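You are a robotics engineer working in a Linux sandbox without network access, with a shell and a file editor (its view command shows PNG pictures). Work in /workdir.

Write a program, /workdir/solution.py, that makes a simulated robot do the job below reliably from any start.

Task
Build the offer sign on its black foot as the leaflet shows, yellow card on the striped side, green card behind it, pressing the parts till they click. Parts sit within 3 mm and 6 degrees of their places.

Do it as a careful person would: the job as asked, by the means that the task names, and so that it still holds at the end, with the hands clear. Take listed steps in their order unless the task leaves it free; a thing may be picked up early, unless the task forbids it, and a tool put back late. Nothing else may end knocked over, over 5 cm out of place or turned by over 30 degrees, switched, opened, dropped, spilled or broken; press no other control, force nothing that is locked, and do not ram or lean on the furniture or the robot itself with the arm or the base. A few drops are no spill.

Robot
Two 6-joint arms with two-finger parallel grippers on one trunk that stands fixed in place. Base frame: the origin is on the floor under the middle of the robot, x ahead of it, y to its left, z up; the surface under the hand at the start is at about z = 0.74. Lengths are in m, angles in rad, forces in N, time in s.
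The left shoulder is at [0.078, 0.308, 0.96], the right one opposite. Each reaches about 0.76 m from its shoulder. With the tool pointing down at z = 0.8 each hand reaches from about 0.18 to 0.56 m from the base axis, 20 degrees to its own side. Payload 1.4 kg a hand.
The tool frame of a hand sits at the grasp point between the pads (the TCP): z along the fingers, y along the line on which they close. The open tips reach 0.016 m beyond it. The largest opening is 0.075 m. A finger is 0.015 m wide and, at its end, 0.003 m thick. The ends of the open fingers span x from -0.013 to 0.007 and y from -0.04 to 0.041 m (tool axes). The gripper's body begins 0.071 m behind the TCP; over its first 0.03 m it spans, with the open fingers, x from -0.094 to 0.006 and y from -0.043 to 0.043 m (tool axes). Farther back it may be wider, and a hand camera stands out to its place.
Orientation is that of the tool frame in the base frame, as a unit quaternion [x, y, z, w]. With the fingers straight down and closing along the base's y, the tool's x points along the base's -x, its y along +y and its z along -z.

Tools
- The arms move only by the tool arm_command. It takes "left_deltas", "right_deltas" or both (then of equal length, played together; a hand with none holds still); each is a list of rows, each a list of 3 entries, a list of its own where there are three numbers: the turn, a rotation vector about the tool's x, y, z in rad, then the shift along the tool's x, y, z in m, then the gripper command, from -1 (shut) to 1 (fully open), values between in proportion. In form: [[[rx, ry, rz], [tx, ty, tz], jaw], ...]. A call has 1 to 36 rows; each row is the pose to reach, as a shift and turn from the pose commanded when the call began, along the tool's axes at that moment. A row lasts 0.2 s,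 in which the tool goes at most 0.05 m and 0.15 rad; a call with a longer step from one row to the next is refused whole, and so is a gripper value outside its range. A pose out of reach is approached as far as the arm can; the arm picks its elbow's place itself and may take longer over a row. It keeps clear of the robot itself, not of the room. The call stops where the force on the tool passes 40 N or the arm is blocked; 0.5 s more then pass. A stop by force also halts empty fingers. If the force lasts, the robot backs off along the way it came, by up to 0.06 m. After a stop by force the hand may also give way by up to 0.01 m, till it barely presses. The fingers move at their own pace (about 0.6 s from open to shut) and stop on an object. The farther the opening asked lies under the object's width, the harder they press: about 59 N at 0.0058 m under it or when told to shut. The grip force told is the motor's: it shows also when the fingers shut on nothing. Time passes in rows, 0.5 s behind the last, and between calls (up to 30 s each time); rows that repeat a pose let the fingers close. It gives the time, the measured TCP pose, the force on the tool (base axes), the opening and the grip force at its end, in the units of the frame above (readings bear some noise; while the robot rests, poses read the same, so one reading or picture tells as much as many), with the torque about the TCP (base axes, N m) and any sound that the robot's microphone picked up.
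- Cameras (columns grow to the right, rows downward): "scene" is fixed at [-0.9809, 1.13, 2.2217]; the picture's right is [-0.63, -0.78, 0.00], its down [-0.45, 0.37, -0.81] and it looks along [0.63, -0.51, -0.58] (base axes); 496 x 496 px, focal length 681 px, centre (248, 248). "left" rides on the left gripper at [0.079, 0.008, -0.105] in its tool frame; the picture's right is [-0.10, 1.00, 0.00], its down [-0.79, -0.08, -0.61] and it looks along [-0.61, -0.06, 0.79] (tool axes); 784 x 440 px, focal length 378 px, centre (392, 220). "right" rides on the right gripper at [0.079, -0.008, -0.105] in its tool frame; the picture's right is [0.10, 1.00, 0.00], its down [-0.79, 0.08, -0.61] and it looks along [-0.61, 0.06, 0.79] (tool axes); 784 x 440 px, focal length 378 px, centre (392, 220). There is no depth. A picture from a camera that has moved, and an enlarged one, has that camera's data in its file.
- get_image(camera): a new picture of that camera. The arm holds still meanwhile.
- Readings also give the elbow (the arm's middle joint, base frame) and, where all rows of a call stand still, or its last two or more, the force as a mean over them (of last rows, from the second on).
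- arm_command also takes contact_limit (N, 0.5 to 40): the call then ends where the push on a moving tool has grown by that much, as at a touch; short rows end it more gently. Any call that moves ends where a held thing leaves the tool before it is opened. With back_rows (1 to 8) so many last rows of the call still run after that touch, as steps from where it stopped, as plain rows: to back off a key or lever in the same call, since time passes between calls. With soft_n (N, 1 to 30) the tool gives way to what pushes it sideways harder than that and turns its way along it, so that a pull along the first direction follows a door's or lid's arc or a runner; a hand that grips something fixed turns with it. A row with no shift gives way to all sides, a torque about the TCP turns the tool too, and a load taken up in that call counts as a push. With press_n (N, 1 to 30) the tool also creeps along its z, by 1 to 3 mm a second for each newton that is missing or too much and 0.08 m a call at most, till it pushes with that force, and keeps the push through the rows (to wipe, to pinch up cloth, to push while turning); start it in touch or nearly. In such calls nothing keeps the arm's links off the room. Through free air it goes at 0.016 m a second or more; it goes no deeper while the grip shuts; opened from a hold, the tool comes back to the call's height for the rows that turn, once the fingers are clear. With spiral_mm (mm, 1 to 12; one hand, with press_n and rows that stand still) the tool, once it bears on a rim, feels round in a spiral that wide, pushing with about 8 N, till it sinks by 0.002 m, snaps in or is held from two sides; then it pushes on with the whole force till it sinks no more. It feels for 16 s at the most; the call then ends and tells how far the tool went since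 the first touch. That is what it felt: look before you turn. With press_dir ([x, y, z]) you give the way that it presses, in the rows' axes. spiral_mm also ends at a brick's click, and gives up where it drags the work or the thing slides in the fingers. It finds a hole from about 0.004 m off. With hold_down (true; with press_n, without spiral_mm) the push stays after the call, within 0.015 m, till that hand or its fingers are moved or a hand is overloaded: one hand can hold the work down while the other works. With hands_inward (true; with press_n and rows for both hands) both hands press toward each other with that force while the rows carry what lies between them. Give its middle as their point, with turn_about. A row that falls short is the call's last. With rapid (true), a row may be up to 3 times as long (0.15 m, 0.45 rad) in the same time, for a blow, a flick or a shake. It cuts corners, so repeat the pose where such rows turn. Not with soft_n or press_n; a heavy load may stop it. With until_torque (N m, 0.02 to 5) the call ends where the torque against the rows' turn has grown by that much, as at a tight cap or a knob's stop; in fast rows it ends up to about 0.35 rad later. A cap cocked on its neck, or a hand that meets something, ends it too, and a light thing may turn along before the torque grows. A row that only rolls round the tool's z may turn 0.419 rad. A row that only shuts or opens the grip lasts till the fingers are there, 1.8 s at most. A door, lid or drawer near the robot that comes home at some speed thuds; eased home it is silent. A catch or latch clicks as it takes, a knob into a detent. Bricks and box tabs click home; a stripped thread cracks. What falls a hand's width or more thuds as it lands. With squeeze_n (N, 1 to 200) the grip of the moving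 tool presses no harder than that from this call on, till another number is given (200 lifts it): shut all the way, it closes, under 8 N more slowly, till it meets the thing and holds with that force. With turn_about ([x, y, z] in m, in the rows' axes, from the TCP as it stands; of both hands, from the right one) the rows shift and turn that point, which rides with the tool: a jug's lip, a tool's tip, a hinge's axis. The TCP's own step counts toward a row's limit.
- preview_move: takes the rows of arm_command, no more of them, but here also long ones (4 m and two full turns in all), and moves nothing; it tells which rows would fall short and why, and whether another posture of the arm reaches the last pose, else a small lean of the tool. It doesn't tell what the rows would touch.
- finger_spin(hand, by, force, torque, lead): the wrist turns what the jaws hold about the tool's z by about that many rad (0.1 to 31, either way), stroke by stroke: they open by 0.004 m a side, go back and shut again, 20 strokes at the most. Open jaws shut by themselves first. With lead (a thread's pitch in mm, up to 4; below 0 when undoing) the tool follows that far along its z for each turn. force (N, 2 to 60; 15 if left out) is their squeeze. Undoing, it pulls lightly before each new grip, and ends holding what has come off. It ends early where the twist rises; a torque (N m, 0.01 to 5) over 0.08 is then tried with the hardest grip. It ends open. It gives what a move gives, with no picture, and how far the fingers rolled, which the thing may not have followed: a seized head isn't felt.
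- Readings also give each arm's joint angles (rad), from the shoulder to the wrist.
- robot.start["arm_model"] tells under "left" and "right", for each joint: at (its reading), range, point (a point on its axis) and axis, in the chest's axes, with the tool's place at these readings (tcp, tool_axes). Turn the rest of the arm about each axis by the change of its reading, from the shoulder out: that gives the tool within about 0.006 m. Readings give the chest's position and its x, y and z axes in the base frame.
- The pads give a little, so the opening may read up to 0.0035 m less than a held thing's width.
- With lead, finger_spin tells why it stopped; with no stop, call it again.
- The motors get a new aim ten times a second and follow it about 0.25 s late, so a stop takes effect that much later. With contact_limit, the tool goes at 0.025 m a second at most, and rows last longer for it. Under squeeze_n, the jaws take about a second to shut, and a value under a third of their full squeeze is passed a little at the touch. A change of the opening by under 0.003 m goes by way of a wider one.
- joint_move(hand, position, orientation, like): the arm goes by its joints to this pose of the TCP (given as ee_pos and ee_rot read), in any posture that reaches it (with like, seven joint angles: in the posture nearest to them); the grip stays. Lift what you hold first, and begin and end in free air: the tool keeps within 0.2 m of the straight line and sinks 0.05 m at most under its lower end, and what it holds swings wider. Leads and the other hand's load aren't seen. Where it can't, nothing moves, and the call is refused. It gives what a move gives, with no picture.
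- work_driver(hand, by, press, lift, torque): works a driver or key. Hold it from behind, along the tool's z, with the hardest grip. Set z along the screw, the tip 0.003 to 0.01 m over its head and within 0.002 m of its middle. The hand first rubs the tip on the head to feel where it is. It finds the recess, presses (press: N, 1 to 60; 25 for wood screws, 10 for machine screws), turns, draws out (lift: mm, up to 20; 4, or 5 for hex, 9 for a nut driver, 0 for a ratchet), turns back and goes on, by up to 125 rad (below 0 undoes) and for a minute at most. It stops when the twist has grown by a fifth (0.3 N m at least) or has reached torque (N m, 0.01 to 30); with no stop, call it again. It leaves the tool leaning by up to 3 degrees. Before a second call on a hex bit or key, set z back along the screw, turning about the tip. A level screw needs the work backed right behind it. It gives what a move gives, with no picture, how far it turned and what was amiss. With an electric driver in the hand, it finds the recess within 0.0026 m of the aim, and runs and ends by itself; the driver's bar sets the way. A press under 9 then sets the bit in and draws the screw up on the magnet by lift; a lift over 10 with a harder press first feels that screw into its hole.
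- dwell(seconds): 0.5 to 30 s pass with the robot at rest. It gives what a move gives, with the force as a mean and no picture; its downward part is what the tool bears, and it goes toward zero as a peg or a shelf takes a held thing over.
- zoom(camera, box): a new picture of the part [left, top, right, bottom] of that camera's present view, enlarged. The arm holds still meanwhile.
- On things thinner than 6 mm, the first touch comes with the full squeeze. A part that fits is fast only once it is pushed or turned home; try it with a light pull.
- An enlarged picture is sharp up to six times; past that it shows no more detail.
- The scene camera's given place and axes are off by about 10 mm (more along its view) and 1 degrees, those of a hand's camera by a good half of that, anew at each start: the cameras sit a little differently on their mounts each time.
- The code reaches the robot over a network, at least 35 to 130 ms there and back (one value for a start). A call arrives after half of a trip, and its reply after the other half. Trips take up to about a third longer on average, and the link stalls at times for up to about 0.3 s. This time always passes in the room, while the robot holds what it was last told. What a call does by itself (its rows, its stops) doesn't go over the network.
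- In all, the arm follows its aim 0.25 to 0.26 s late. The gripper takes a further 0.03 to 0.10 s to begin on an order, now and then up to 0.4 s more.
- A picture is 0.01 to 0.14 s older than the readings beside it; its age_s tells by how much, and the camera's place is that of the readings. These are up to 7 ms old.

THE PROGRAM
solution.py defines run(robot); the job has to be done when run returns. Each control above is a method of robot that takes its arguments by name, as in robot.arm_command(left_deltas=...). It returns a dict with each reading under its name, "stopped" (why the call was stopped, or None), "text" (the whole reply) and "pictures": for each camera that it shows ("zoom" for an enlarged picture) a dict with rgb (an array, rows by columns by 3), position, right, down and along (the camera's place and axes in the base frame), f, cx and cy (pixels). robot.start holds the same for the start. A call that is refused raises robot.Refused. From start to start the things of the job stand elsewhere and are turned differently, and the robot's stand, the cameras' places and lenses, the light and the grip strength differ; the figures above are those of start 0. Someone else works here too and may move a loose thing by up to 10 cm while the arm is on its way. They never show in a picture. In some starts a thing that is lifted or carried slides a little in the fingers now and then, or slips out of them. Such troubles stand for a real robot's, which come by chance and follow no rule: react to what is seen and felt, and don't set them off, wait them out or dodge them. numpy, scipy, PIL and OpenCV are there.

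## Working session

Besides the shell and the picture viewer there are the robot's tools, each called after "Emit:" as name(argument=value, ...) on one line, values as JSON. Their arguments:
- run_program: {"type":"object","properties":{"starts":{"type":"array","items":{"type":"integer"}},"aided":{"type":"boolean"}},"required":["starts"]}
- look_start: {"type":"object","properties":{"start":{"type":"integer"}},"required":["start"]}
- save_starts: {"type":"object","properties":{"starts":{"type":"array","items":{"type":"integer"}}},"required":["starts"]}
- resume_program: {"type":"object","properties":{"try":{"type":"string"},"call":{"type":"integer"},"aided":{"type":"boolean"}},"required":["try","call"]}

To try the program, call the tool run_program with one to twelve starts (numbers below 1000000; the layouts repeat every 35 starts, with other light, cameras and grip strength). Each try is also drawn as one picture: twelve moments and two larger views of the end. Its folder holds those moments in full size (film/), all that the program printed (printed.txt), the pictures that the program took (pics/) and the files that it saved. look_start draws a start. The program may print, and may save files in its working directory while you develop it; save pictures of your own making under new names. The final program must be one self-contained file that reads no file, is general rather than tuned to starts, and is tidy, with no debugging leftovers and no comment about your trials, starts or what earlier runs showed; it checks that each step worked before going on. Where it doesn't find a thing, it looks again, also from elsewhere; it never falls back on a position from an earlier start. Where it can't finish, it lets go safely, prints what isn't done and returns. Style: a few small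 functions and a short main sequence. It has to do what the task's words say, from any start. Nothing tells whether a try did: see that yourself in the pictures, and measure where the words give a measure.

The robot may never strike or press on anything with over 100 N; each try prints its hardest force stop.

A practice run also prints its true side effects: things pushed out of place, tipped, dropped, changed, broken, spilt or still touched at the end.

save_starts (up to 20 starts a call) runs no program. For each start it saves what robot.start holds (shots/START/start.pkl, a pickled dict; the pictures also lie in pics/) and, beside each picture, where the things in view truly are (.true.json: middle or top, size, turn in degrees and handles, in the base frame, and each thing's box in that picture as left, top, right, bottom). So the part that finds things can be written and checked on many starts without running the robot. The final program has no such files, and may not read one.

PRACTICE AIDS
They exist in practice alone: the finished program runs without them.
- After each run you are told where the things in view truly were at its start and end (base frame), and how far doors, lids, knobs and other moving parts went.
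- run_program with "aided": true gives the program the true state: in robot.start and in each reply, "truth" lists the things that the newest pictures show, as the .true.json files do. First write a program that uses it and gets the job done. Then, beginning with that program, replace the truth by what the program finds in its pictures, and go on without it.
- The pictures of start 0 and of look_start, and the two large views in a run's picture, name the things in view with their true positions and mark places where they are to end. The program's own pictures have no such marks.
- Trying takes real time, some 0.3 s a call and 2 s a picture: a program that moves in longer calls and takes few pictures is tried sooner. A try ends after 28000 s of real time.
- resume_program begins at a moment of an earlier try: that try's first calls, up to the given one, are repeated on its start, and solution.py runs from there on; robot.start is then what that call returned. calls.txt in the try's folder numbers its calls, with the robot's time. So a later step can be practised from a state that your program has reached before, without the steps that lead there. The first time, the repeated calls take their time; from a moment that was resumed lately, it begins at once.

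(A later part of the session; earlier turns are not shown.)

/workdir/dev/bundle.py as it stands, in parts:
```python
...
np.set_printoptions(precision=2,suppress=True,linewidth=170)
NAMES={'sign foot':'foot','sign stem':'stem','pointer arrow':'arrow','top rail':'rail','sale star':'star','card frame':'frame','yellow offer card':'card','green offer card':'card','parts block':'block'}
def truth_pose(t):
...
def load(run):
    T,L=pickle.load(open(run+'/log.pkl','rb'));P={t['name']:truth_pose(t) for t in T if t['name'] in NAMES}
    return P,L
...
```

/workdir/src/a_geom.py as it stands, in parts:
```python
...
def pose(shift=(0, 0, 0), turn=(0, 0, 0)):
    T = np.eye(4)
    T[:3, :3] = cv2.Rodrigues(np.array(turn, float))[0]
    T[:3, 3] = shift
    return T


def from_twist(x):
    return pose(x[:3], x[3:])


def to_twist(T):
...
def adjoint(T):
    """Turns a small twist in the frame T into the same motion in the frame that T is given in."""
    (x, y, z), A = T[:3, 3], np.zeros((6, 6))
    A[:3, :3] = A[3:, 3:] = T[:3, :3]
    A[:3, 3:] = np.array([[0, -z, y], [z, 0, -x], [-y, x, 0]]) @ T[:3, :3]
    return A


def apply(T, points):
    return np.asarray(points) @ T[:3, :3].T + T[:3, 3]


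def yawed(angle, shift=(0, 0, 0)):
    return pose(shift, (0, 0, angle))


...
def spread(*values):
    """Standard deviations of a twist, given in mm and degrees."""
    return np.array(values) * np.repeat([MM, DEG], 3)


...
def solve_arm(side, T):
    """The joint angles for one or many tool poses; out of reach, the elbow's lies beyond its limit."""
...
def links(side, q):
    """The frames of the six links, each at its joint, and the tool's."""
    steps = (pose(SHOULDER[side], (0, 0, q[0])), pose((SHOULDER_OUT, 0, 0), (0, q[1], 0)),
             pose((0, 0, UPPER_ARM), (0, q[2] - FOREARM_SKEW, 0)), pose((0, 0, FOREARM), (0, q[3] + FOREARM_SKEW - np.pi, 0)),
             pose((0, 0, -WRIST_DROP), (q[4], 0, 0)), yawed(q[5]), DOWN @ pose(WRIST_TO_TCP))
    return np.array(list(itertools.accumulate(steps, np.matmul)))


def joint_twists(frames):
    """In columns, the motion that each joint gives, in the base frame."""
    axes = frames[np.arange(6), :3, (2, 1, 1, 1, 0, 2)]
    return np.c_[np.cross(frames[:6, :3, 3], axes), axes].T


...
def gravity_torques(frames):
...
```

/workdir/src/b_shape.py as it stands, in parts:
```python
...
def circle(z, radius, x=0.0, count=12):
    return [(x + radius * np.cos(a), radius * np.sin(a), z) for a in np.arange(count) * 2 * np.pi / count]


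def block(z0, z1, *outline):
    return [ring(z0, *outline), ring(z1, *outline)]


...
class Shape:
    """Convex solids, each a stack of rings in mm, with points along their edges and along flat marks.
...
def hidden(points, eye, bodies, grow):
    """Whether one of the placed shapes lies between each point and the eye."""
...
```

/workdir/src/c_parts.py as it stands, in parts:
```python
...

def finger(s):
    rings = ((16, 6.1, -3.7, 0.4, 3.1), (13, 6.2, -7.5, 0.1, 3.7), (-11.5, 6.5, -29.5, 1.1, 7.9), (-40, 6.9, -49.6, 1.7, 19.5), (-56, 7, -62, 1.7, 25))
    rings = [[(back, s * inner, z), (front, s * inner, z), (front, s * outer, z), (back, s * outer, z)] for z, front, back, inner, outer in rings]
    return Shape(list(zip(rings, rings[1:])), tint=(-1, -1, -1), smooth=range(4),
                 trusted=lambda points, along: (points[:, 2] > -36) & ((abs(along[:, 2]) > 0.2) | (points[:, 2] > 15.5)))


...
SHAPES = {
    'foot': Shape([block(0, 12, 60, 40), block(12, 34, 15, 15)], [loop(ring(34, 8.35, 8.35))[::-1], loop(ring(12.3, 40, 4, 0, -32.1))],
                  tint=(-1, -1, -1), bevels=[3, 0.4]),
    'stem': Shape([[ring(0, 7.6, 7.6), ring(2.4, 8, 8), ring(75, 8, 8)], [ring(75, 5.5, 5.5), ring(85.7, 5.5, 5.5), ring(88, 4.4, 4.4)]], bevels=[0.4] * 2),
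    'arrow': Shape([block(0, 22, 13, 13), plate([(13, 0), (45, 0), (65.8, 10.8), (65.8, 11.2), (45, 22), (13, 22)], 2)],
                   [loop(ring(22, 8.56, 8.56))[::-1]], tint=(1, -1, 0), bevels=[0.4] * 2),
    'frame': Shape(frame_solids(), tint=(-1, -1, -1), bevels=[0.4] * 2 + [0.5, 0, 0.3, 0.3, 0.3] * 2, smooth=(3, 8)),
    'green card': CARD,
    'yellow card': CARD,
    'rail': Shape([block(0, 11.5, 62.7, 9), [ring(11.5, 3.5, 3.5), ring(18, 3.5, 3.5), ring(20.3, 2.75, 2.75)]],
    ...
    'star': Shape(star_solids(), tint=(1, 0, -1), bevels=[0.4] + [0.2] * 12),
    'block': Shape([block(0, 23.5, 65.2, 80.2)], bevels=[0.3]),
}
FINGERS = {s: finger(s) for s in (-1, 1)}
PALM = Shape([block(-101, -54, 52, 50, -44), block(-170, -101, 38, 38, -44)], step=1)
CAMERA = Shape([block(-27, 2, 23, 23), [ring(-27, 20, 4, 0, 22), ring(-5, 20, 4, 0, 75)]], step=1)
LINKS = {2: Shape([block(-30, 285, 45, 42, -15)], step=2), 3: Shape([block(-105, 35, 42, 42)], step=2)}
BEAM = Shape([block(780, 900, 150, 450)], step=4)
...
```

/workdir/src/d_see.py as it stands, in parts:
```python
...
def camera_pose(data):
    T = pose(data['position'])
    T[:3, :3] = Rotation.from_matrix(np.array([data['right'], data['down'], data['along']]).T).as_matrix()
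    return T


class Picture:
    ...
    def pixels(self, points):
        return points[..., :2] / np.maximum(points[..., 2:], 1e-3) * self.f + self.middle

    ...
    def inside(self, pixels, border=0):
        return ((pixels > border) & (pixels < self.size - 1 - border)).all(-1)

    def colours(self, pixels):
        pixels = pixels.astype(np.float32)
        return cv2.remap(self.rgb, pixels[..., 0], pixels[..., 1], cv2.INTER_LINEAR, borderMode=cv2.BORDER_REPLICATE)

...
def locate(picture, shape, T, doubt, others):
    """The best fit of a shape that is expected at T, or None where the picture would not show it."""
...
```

```bash
cd /workdir && python3 - <<'EOF'
s=open('src/c_parts.py').read()
a=s.index('def finger(s):');b=s.index('CARD = ')
s=s[:a]+'''def finger_solids(s, off=0.0):
    rings = ((16, 6.1, -3.7, 0.4, 3.1), (13, 6.2, -7.5, 0.1, 3.7), (-11.5, 6.5, -29.5, 1.1, 7.9), (-40, 6.9, -49.6, 1.7, 19.5),
             (-54, 7, -62, 1.7, 25), (-54.5, 7, -94, 1.7, 25), (-71, 7, -94, 1.7, 25))
    rings = [[(x, s * (off + y), z) for x, y in ((back, inner), (front, inner), (front, outer), (back, outer))] for z, front, back, inner, outer in rings]
    return list(zip(rings, rings[1:]))


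'''+s[b:]
s=s.replace('''bevels=[0.3]),
}
FINGERS = {s: finger(s) for s in (-1, 1)}
PALM = Shape([block(-101, -54, 52, 50, -44),''','''bevels=[0.3]),
    'fingers': Shape(finger_solids(-1, 37.5) + finger_solids(1, 37.5), tint=(-1, -1, -1), smooth=range(12),
                     trusted=lambda points, along: (points[:, 2] > -36) & ((abs(along[:, 2]) > 0.2) | (points[:, 2] > 15.5))),
}
FINGERS = {s: Shape(finger_solids(s)) for s in (-1, 1)}
PALM = Shape([block(-101, -59, 51, 45, -44),''')
open('src/c_parts.py','w').write(s)
EOF
cat > src/e_world.py <<'EOF'
# ---------------------------------------------------------------- what is known

PLAY = np.array([0.07, 0.06, 0.08, 0.15, 0.15, 0.2]) * DEG
SAG = np.array([0, 0.04, 0.07, 0.55, 0.45, 0]) * DEG
ARM_DOUBT = np.r_[np.array([0.8, 0.8, 0.9, 3, 2.5, 3]) * DEG, PLAY, np.array([0.01, 0.05, 0.15, 0.25, 0.3, 0.01]) * DEG, 0.009, 0.006, 0.003]
FIT_FLOOR = spread(0.1, 0.1, 0.1, 0.12, 0.12, 0.12)


class World:
    """A Kalman filter over each arm's errors (joint offsets, play, sag, stand) and the poses of things.

    Each thing rests on a base: the table (None), a hand or another thing.
    """

    def __init__(self):
        sizes = {side: len(ARM_DOUBT) for side in SIDES} | {name: 6 for name in [side + ' camera' for side in SIDES] + list(SHAPES)}
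        self.slot = {name: slice(end - size, end) for (name, size), end in zip(sizes.items(), np.cumsum(list(sizes.values())))}
        self.cov = np.diag(np.r_[ARM_DOUBT, ARM_DOUBT, np.zeros(6 * len(sizes) - 12)] ** 2)
        self.error = {side: np.r_[np.zeros(12), SAG, np.zeros(3)] for side in SIDES}
        self.joints, self.width, self.base, self.local = {}, {}, {}, {}

    def read(self, side, q, width):
        """Takes a new reading; the joints' play is forgotten as they turn."""
        kept = np.exp(-abs(q - self.joints.get(side, q)) / 0.03)
        play = np.arange(6) + 6 + self.slot[side].start
        self.cov[play] *= kept[:, None]
        self.cov[:, play] *= kept
        self.cov[play, play] += (1 - kept ** 2) * PLAY ** 2
        self.error[side][6:12] *= kept
        self.joints[side], self.width[side] = q, width

    def true_links(self, side, q):
        offset, play, sag, stand = np.split(self.error[side], [6, 12, 18])
        return pose(stand) @ links(side, q + offset + play + sag * gravity_torques(links(side, q)))

    def joints_for(self, side, T):
        """The joint readings at which the tool truly is at T; for many poses at once, only roughly."""
        offset, play, sag, stand = np.split(self.error[side], [6, 12, 18])
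        q = solve_arm(side, pose(-stand) @ T) - offset - play
        if q.ndim > 1:
            return q - sag * (0, 8, 5, 0.8, 0, 0)
        return q - sag * gravity_torques(links(side, q - sag * gravity_torques(links(side, q))))

    def where(self, name):
        if name in SIDES:
            return self.true_links(name, self.joints[name])[-1]
        return np.eye(4) if name is None else self.where(self.base[name]) @ self.local[name]

    def slope(self, name):
        """How the thing moves, as a twist in the base frame, with each number of the state."""
        if name is None:
            return np.zeros((6, len(self.cov)))
        slope = self.slope(self.base.get(name))
        if name in SIDES:
            frames = self.true_links(name, self.joints[name])
            twists = joint_twists(frames)
            slope[:, self.slot[name]] = np.c_[twists, twists, twists * gravity_torques(frames), np.eye(6, 3)]
        else:
            slope[:, self.slot[name]] = adjoint(self.where(name))
        return slope

    def between(self, viewer, name):
        """The thing's pose in the viewer's frame, its covariance and its slope, both in the thing's own frame."""
        T = self.where(name)
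        slope = adjoint(inv(T)) @ (self.slope(name) - self.slope(viewer))
        return inv(self.where(viewer)) @ T, slope @ self.cov @ slope.T + np.diag((0.3 * FIT_FLOOR) ** 2), slope

    def put(self, name, base, local, doubt):
        self.base[name], self.local[name] = base, local
        self.cov[self.slot[name]] = self.cov[:, self.slot[name]] = 0
        self.loosen(name, doubt)

    def loosen(self, name, doubt):
        """Adds doubt along the base's axes: about the grasp point in a hand, else about the thing's own origin."""
        local = self.local[name]
        A = adjoint(inv(local) if self.base[name] in SIDES else inv(local) @ pose(local[:3, 3])) * doubt
        self.cov[self.slot[name], self.slot[name]] += A @ A.T

    def forget(self, name):
        for other in [other for other, base in self.base.items() if base == name]:
            self.put(other, None, self.where(other), spread(3, 3, 2, 2, 2, 3))
        self.base.pop(name, None)

    def learn(self, camera, name, fit):
        """Takes in a fit of the thing in that camera's picture."""
        _, doubt, slope = self.between(camera, name)
        gain = self.cov @ slope.T @ np.linalg.inv(doubt)
        for _ in range(3):
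            step = gain @ to_twist(inv(self.where(name)) @ self.where(camera) @ fit.T)
            for side in SIDES:
                self.error[side] += step[self.slot[side]]
            for thing in self.base:
                self.local[thing] = self.local[thing] @ from_twist(step[self.slot[thing]])
        left = np.linalg.inv(np.linalg.inv(doubt) + fit.knowledge @ np.linalg.inv(np.eye(6) + FIT_FLOOR[:, None] ** 2 * fit.knowledge))
        self.cov -= gain @ (doubt - left) @ gain.T
        self.cov = (self.cov + self.cov.T) / 2

    def carrier(self, name):
        """The hand that holds the thing, or None."""
        return name if name in SIDES or name is None else self.carrier(self.base[name])

    def things(self, *without):
        return [(SHAPES[name], self.where(name)) for name in self.base if name in PARTS and name not in without]

    def hand(self, side, T, width):
        """The placed shapes of a hand; the camera's comes last."""
        fingers = [(FINGERS[s], T @ pose((0, s * width / 2, 0))) for s in FINGERS]
        return fingers + [(PALM, T), (CAMERA, T @ self.local[side + ' camera'])]

    def arm(self, side, q=None, width=None):
        frames = self.true_links(side, self.joints[side] if q is None else q)
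        return [(shape, frames[k]) for k, shape in LINKS.items()] + self.hand(side, frames[-1], self.width[side] if width is None else width)


EOF
cat > dev/lib.py <<'EOF'
import glob,pickle,sys,os,time
for f in sorted(glob.glob('/workdir/src/[a-y]_*.py')): exec(compile(open(f).read(),f,'exec'))
from PIL import Image
np.set_printoptions(precision=2,suppress=True,linewidth=170)
NAMES={'sign foot':'foot','sign stem':'stem','pointer arrow':'arrow','top rail':'rail','sale star':'star','card frame':'frame','yellow offer card':'yellow card','green offer card':'green card','parts block':'block'}
def truth_pose(t):
    n=NAMES[t['name']];T=yawed(t['yaw']*DEG,[*t['centre'][:2],t['foot_top_z'][0]])
    if n=='arrow':T=T@pose((-.0265,0,0))
    return T
def draw(pic,outs,gam=.7):
    im=(255*(pic.rgb/255)**gam).astype(np.uint8).copy()
    for o in outs:
        for p in o.pixels: cv2.circle(im,tuple(np.round(p*16).astype(int)),12,(0,255,255),-1,cv2.LINE_AA,4)
    return im
def sheet(I,cols=2,scale=1.,out='/workdir/dev/v.png'):
    I=[cv2.resize(i,None,fx=scale,fy=scale,interpolation=cv2.INTER_AREA) for i in I];I+=[I[0]*0]*(-len(I)%cols)
    Image.fromarray(np.vstack([np.hstack(I[k:k+cols]) for k in range(0,len(I),cols)])).save(out)
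EOF
cat > dev/t5.py <<'EOF'
exec(open('dev/lib.py').read())
PARTS={n:0 for n in SHAPES if n!='fingers'}
I=[];STAT=[]
for run in sorted(glob.glob('runs/013_*')):
    T,L,S=pickle.load(open(run+'/log.pkl','rb'));st=pickle.load(open('shots/%s/start.pkl'%run.split('start')[1],'rb'));W=World();M={}
    def see(pic,n):
        cam=pic.side+' camera';X,d,_=W.between(cam,n);B=inv(W.where(cam))
        oth=[] if n=='fingers' else [([(s,B@t) for s,t in W.things(n)],0),([(s,B@t) for s,t in W.arm(pic.side)[:-1]],.0015)]
        t=time.time();f=locate(pic,SHAPES[n],X,d,oth)
        if f and f.quality>.5: W.learn(cam,n,f)
        if f: print(f'{n[:5]} {f.quality:.2f}/{f.share:.1f}/{f.surprise:.0f}' if f.quality else '',end=' | ')
        return f
    for s in SIDES:
        E=pose(st[s+'_ee_pos'],Rotation.from_quat(st[s+'_ee_rot']).as_rotvec());W.read(s,solve_arm(s,E),.075)
        M[s]=inv(E)@camera_pose(S[s]);W.put(s+' camera',s,M[s],spread(4,4,7,.6,.6,.6));W.put('fingers',s,np.eye(4),spread(.2,.2,.2,.1,.1,.1))
        see(Picture(s,S[s]),'fingers');print(to_twist(inv(M[s])@W.local[s+' camera'])/spread(1,1,1,1,1,1),M[s][:3,3]*1000)
    for t in T.values():
        if t['name'] in NAMES: W.put(NAMES[t['name']],None,truth_pose(t),spread(.5,.5,.5,.2,.2,.5) if 'offer card' not in t['name'] else spread(1,1,1,2,2,1))
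    for s,d in L:
        W.read(s,solve_arm(s,camera_pose(d)@inv(M[s])),.075);pic=Picture(s,d);t0=time.time()
        F={n:see(pic,n) for n in('foot','block','rail','arrow','star','green card','yellow card','frame','stem') if n in W.base};print(round(time.time()-t0,1))
        I.append(draw(pic,[f.outline for f in F.values() if f and f.quality])[::-1,::-1])
        STAT.append((run,s,d,W.where(s+' camera'),{n:W.where(n) for n in PARTS if n in W.base},W.arm(s)[:-1]))
pickle.dump([x[:5]+([t for _,t in x[5]],) for x in STAT],open('dev/stat.pkl','wb'))
sheet([I[k] for k in(2,3,4,7,10,13)])
EOF
python3 dev/t5.py
```

```text
finge 0.71/1.0/4 | [-4.69  4.71 -7.74 -0.09 -0.35 -0.02] [  80.29    8.01 -104.47]
finge 0.78/1.0/13 | [-7.95 -5.37 17.33 -0.33  0.23  0.17] [  79.85   -8.24 -105.47]
foot 0.75/0.5/1 | block 0.77/0.6/6 | rail 0.55/0.8/1 | arrow 0.75/1.0/4 | green 0.71/0.6/1 | yello 0.69/0.6/2 | frame 0.63/0.7/3 | stem 0.66/1.0/1 | 0.2
foot 0.66/1.0/1 | block 0.60/0.6/1 | rail 0.66/0.8/3 | arrow 0.70/1.0/7 | star 0.72/1.0/0 | green 0.72/0.3/2 | yello 0.69/0.4/3 | frame 0.66/0.5/7 | stem 0.68/1.0/4 | 0.2
foot 0.73/1.0/1 | block 0.76/0.4/3 | rail 0.57/1.0/2 | star 0.71/1.0/2 | green 0.72/0.8/1 | yello 0.74/0.8/2 | frame 0.62/1.0/1 | stem 0.67/1.0/1 | 0.2
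foot 0.66/0.9/1 | block 0.68/0.8/3 | rail 0.64/1.0/0 | star 0.68/1.0/2 | green 0.62/0.8/0 | yello 0.67/0.8/1 | frame 0.60/1.0/3 | stem 0.63/0.3/0 | 0.2
finge 0.71/1.0/7 | [  4.69   5.89 -13.07   0.26  -0.19  -0.41] [  78.89    7.16 -104.47]
finge 0.78/1.0/5 | [-4.06 -2.99 -8.76 -0.25  0.05 -0.15] [  78.48   -7.83 -105.53]
block 0.77/0.7/0 | rail 0.74/0.7/1 | star 0.70/1.0/1 | green 0.68/0.8/0 | yello 0.67/0.8/0 | frame 0.61/0.3/1 | 0.2
foot 0.75/0.8/0 | block 0.70/0.3/1 | rail 0.57/1.0/1 | star 0.72/1.0/3 | stem 0.70/1.0/1 | 0.1
foot 0.75/0.9/0 | block 0.76/0.8/2 | rail 0.76/1.0/0 | arrow 0.72/0.7/0 | green 0.67/0.8/1 | yello 0.70/0.8/0 | frame 0.60/1.0/7 | stem 0.67/1.0/0 | 0.2
foot 0.74/0.9/1 | block 0.67/0.8/0 | rail 0.61/0.5/0 | arrow 0.73/1.0/0 | star 0.68/1.0/1 | green 0.68/0.8/1 | yello 0.70/0.8/1 | frame 0.63/0.8/1 | stem 0.67/1.0/1 | 0.2
finge 0.72/1.0/2 | [-0.46 -5.81  7.01  0.17 -0.05 -0.32] [  79.84    6.69 -104.66]
finge 0.79/1.0/1 | [ 0.45 -4.76  2.73 -0.11  0.09 -0.47] [  79.13   -8.57 -105.25]
block 0.73/0.4/10 | rail 0.63/1.0/52 | arrow 0.68/0.7/34 | star 0.63/1.0/55 | green 0.66/0.6/5 | yello 0.71/0.7/16 | frame 0.54/0.7/3 | stem 0.65/1.0/18 | 0.3
foot 0.75/0.8/2 | block 0.70/0.6/3 | rail 0.60/1.0/6 | arrow 0.74/1.0/12 | star 0.72/1.0/16 | green 0.66/0.5/23 | yello 0.69/0.5/61 | frame 0.65/0.8/117 | 0.2
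foot 0.74/1.0/39 | block 0.53/0.8/11 | rail 0.58/1.0/16 | arrow 0.32/1.0/15 | green 0.31/0.8/4 | yello 0.48/0.7/86 | frame 0.51/0.9/32 | stem 0.70/1.0/3 | 0.2
foot 0.75/1.0/4 | block 0.72/0.8/2 | green 0.67/0.8/1 | yello 0.57/0.7/9 | frame 0.60/0.8/17 | stem 0.72/1.0/1 | 0.1
finge 0.78/1.0/2 | [ 0.87 -2.49 -0.7   0.09 -0.17  0.61] [  79.19    8.7  -104.36]
finge 0.80/1.0/3 | [ 2.11 -2.1   7.4   0.17 -0.19 -0.55] [  79.84   -7.2  -105.41]
foot 0.72/0.9/1 | block 0.77/0.8/2 | rail 0.72/1.0/7 | arrow 0.73/1.0/1 | star 0.67/0.8/2 | green 0.61/0.8/1 | yello 0.72/0.7/1 | frame 0.58/0.5/3 | 0.3
foot 0.75/0.8/1 | block 0.61/0.9/2 | rail 0.77/1.0/3 | arrow 0.65/1.0/2 | star 0.66/0.9/1 | green 0.66/0.8/1 | yello 0.71/0.8/2 | frame 0.55/1.0/2 | stem 0.68/1.0/0 | 0.2
foot 0.69/0.5/1 | block 0.76/0.2/21 | arrow 0.72/0.6/7 | frame 0.70/1.0/32 | stem 0.70/1.0/1 | 0.1
foot 0.70/0.6/0 | block 0.59/0.4/4 | green 0.64/0.4/7 | yello 0.71/0.8/2 | frame 0.61/1.0/1 | stem 0.70/1.0/1 | 0.1
finge 0.76/1.0/0 | [ 1.35  0.5  -3.37 -0.05  0.02 -0.08] [  78.49    7.96 -104.67]
finge 0.78/1.0/5 | [-3.31 -3.57 -7.07  0.2   0.02  0.01] [  78.81   -7.27 -105.49]
foot 0.70/0.9/0 | block 0.77/0.4/1 | arrow 0.73/1.0/0 | green 0.67/0.4/0 | yello 0.69/0.3/0 | frame 0.77/0.1/1 | stem 0.70/1.0/3 | 0.2
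foot 0.70/0.8/4 | block 0.77/0.4/1 | rail 0.70/1.0/1 | arrow 0.67/1.0/0 | green 0.71/0.3/1 | 0.2
foot 0.70/0.9/0 | block 0.73/0.8/2 | rail 0.73/1.0/1 | arrow 0.69/0.8/1 | star 0.66/1.0/2 | green 0.67/0.8/1 | yello 0.70/0.7/1 | frame 0.64/1.0/13 | stem 0.71/1.0/1 | 0.2
foot 0.72/1.0/2 | block 0.65/0.8/1 | rail 0.69/1.0/2 | arrow 0.66/1.0/1 | green 0.62/0.8/1 | yello 0.64/0.8/2 | frame 0.61/1.0/7 | stem 0.73/1.0/2 | 0.2
finge 0.70/1.0/1 | [ 0.23  5.64 -0.86  0.15 -0.12  0.2 ] [  80.12    7.52 -104.54]
finge 0.78/1.0/3 | [ 3.92 -4.11 -3.6  -0.15  0.08 -0.07] [  79.76   -8.54 -105.51]
foot 0.77/0.3/1 | block 0.73/0.8/3 | rail 0.76/1.0/3 | arrow 0.69/1.0/1 | star 0.68/0.6/7 | green 0.74/0.5/1 | yello 0.72/0.6/1 | frame 0.57/0.6/5 | stem 0.67/1.0/1 | 0.3
foot 0.69/0.9/1 | block 0.67/0.7/2 | rail 0.57/1.0/1 | arrow 0.75/1.0/0 | star 0.71/0.7/2 | green 0.70/0.2/0 | yello 0.71/0.3/3 | frame 0.66/0.4/0 | stem 0.69/1.0/0 | 0.2
foot 0.74/1.0/1 | block 0.71/0.5/7 | rail 0.75/0.5/0 | star 0.64/1.0/2 | green 0.68/0.8/3 | yello 0.70/0.8/6 | frame 0.55/1.0/2 | stem 0.67/1.0/0 | 0.2
foot 0.71/1.0/0 | block 0.67/0.8/4 | star 0.68/0.9/2 | green 0.69/0.8/1 | yello 0.69/0.8/1 | frame 0.58/1.0/2 | stem 0.68/0.9/1 | 0.1
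```

View /workdir/dev/v.png

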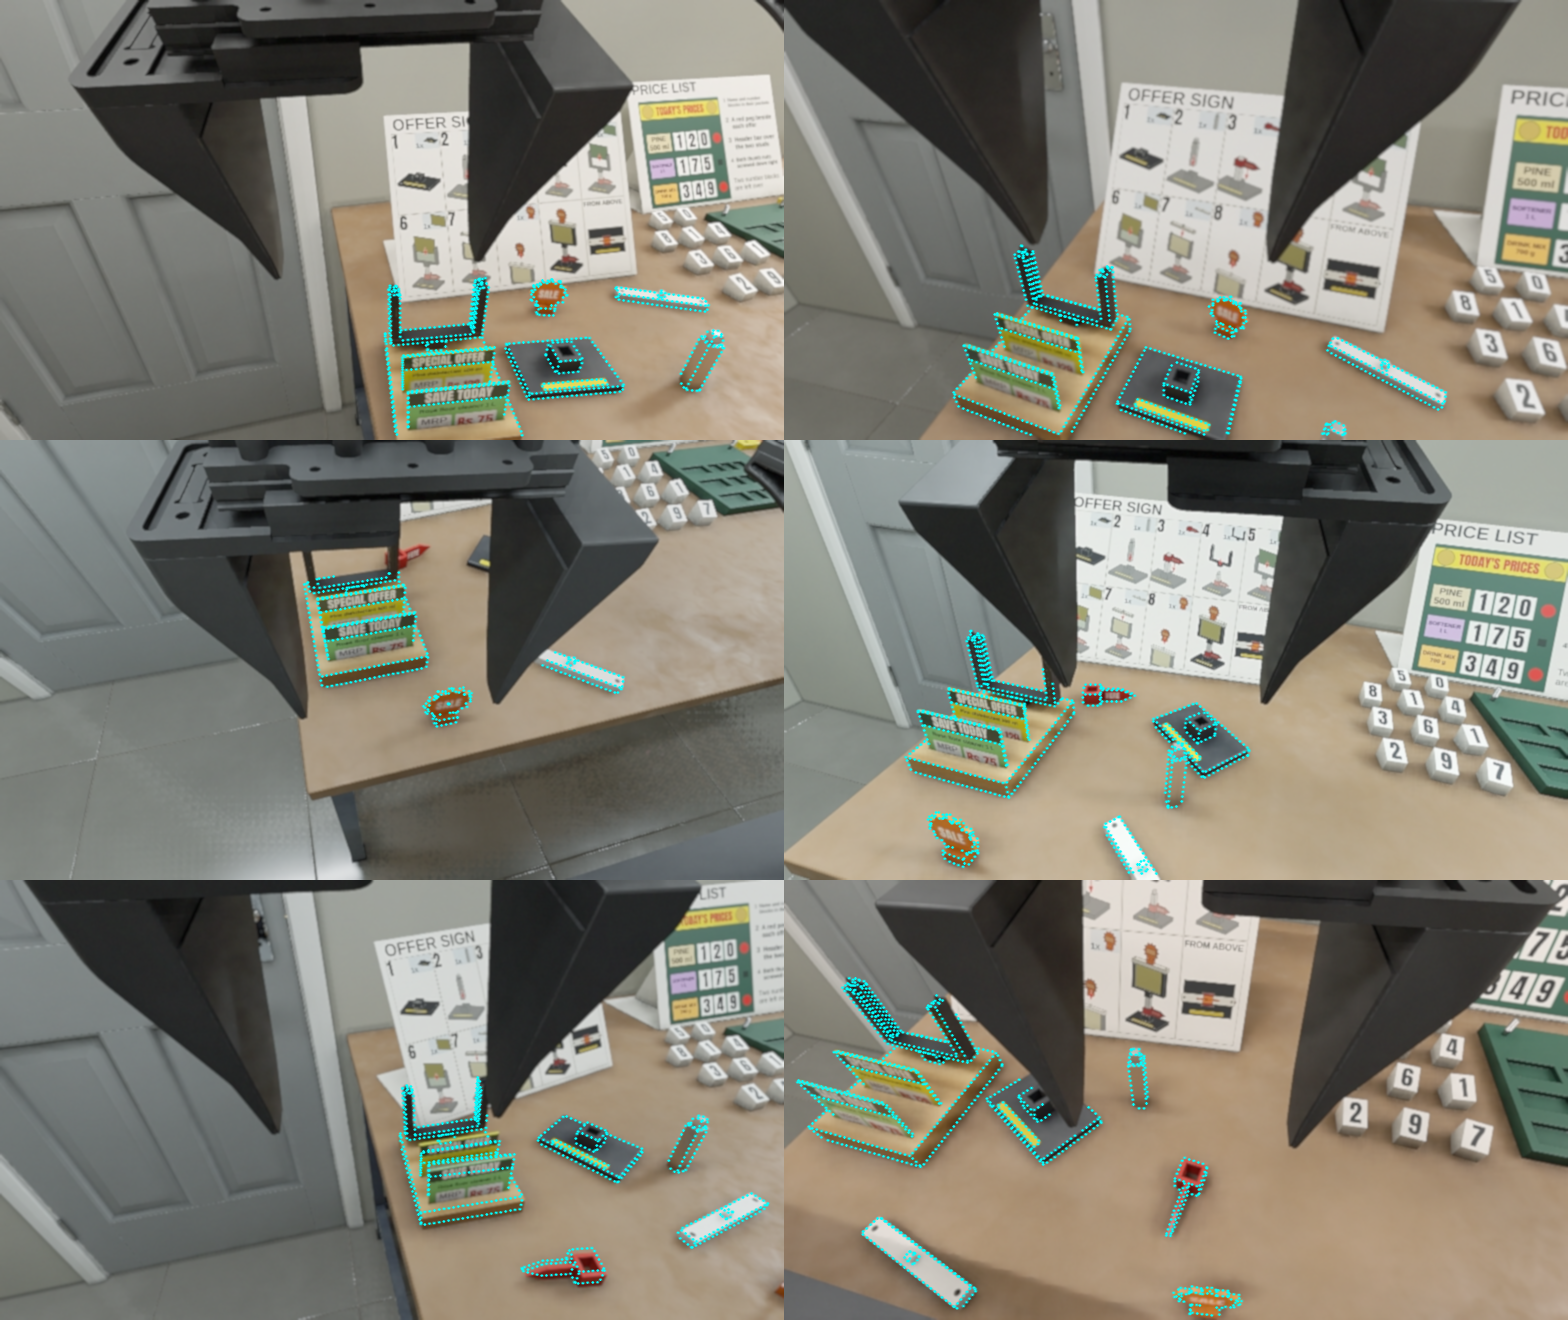

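```bash
cd /workdir && sed -i 's/^sheet.*/sheet([I[k] for k in(8,10)])/' dev/t5.py && python3 dev/t5.py >/dev/null; python3 - <<'EOF'
exec(open('dev/lib.py').read())
S=pickle.load(open('dev/stat.pkl','rb'))
for run,s,d,C,P,_ in S[8:12]: print(run,s,to_twist(inv(camera_pose(d))@C)/spread(1,1,1,1,1,1))
EOF
```

```text
runs/013_start26 left [-10.   -13.6   -2.98   2.14   3.58  -0.55]
runs/013_start26 right [ 6.87 -8.96  0.22 -2.13 -0.79  1.75]
runs/013_start26 left [ -8.23 -15.62  -6.75   3.37   3.23  -0.24]
runs/013_start26 right [ 7.24 -5.39 -0.81 -1.9  -0.88  1.8 ]
```

View /workdir/dev/v.png

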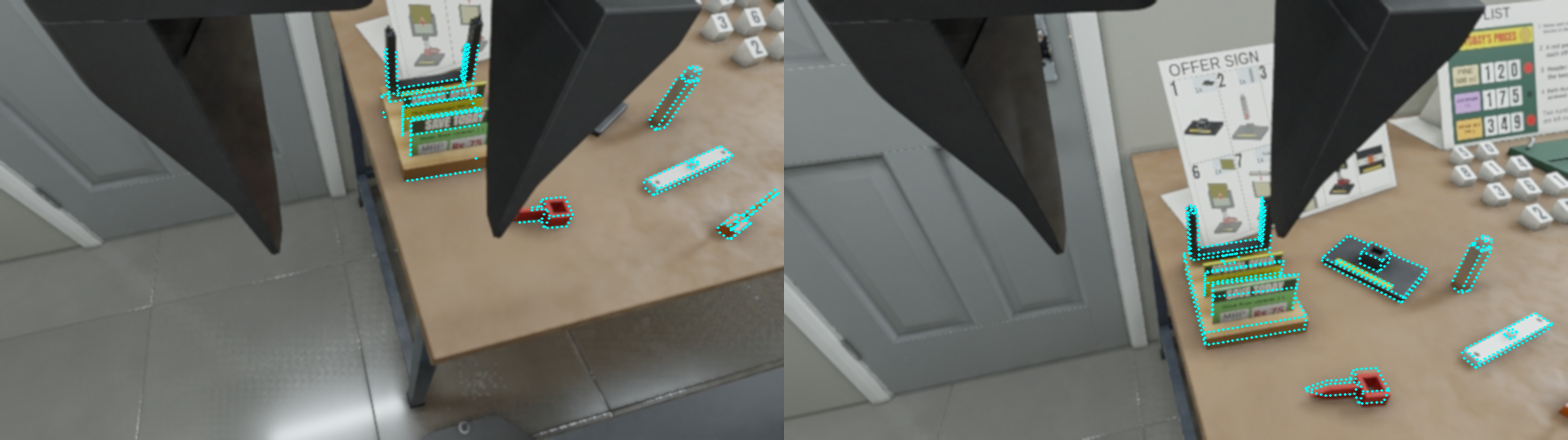

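```bash
cd /workdir && cat > dev/t6.py <<'EOF'
exec(open('dev/lib.py').read())
S=pickle.load(open('dev/stat.pkl','rb'))
def feat(rgb):
    l=np.log(rgb+4);return np.stack([l[...,0]-l[...,1],l[...,1]-l[...,2],l[...,1]],-1)
B={'foot':[(x,-32,12.3) for x in range(-35,36,5)],'footb':[(x,30,12.3) for x in range(-50,51,5)],'stem':[(x,y,88) for x in(-2,0,2) for y in(-2,0,2)],'arrow':[(x,y,22) for x,y in((11,0),(-11,0),(0,11),(0,-11))]+[(x,s*2,z) for x in(16,50) for z in(8,14) for s in(-1,1)],
'rail':[(x,0,11.5) for x in (-45,-35,-25,25,35,45)],'star':[(x,s*2,z) for x in(-8,0,8) for z in(20,52) for s in(-1,1)],'green card':[(x,-1,z) for x in(-48,-45,45,48) for z in(42,46,50)],'yellow card':[(x,-1,z) for x in(-48,-45,45,48) for z in(42,46,50)],'block':[(x,-74,23.5) for x in range(-50,51,10)]}
R={k:[] for k in B};TB=[]
for run,s,d,C,P,arm in S:
    if '26' in run and s=='left':continue
    pic=Picture(s,d);F=feat(pic.rgb);brown=(F[...,0]>.08)&(F[...,0]<.45)&(F[...,1]>.12)&(F[...,1]<.6);brown&=F[...,2]>np.percentile(F[brown][:,2],75)-.35
    t=np.median(F[brown],0);TB.append(np.r_[t,np.percentile(F[brown]-t,[3,97],axis=0).T.ravel()]);bod=[(SHAPES[n],T) for n,T in P.items()]+list(zip([LINKS[2],LINKS[3],FINGERS[-1],FINGERS[1],PALM],arm))
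    for k,pts in B.items():
        n=k.replace('footb','foot')
        if n not in P:continue
        X=apply(P[n],np.array(pts)*MM);X=X[~hidden(X,C[:3,3],bod,-.0001)];px=pic.pixels(apply(inv(C),X));px=px[pic.inside(px)]
        if len(px)>2:R[k].append(np.median(feat(pic.colours(px[None])[0]),0)-t)
print(np.array(TB).min(0),np.array(TB).max(0),sep='\n')
for k,v in R.items():v=np.array(v);print(k,len(v),*[np.percentile(v[:,i],[0,15,50,85,100]) for i in range(3)])
EOF
python3 dev/t6.py
```

```text
[ 0.13  0.19  4.56 -0.13  0.03 -0.15  0.05 -0.29  0.09]
[ 0.23  0.31  5.   -0.02  0.07 -0.05  0.2  -0.22  0.26]
foot 20 [-0.15 -0.13 -0.12 -0.11 -0.1 ] [0.72 0.9  1.01 1.18 1.2 ] [0.36 0.4  0.43 0.54 0.61]
footb 21 [-0.29 -0.26 -0.24 -0.21 -0.2 ] [-0.35 -0.32 -0.3  -0.28 -0.25] [-0.77 -0.7  -0.64 -0.54 -0.44]
stem 18 [-0.23 -0.21 -0.19 -0.17 -0.15] [-0.28 -0.26 -0.23 -0.2  -0.2 ] [0.14 0.21 0.26 0.52 0.62]
arrow 15 [0.63 0.87 0.97 1.16 1.58] [-0.18 -0.13 -0.08 -0.02  0.04] [-1.99 -1.38 -0.96 -0.7  -0.36]
rail 17 [-0.22 -0.2  -0.18 -0.16 -0.14] [-0.29 -0.27 -0.23 -0.21 -0.19] [0.39 0.48 0.55 0.63 0.67]
star 14 [0.27 0.58 0.66 0.69 0.73] [0.34 1.08 1.54 1.62 1.63] [-1.1  -0.82 -0.71 -0.55 -0.09]
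green card 19 [-0.66 -0.62 -0.58 -0.56 -0.44] [0.3  0.41 0.46 0.5  0.64] [-0.41 -0.16 -0.06  0.01  0.05]
yellow card 20 [-0.17 -0.15 -0.11 -0.08 -0.05] [1.14 1.27 2.   2.19 2.27] [-0.2  -0.1  -0.01  0.11  0.19]
block 19 [-0.03  0.01  0.02  0.05  0.11] [0.05 0.12 0.16 0.21 0.29] [-0.31 -0.03  0.01  0.06  0.15]
```

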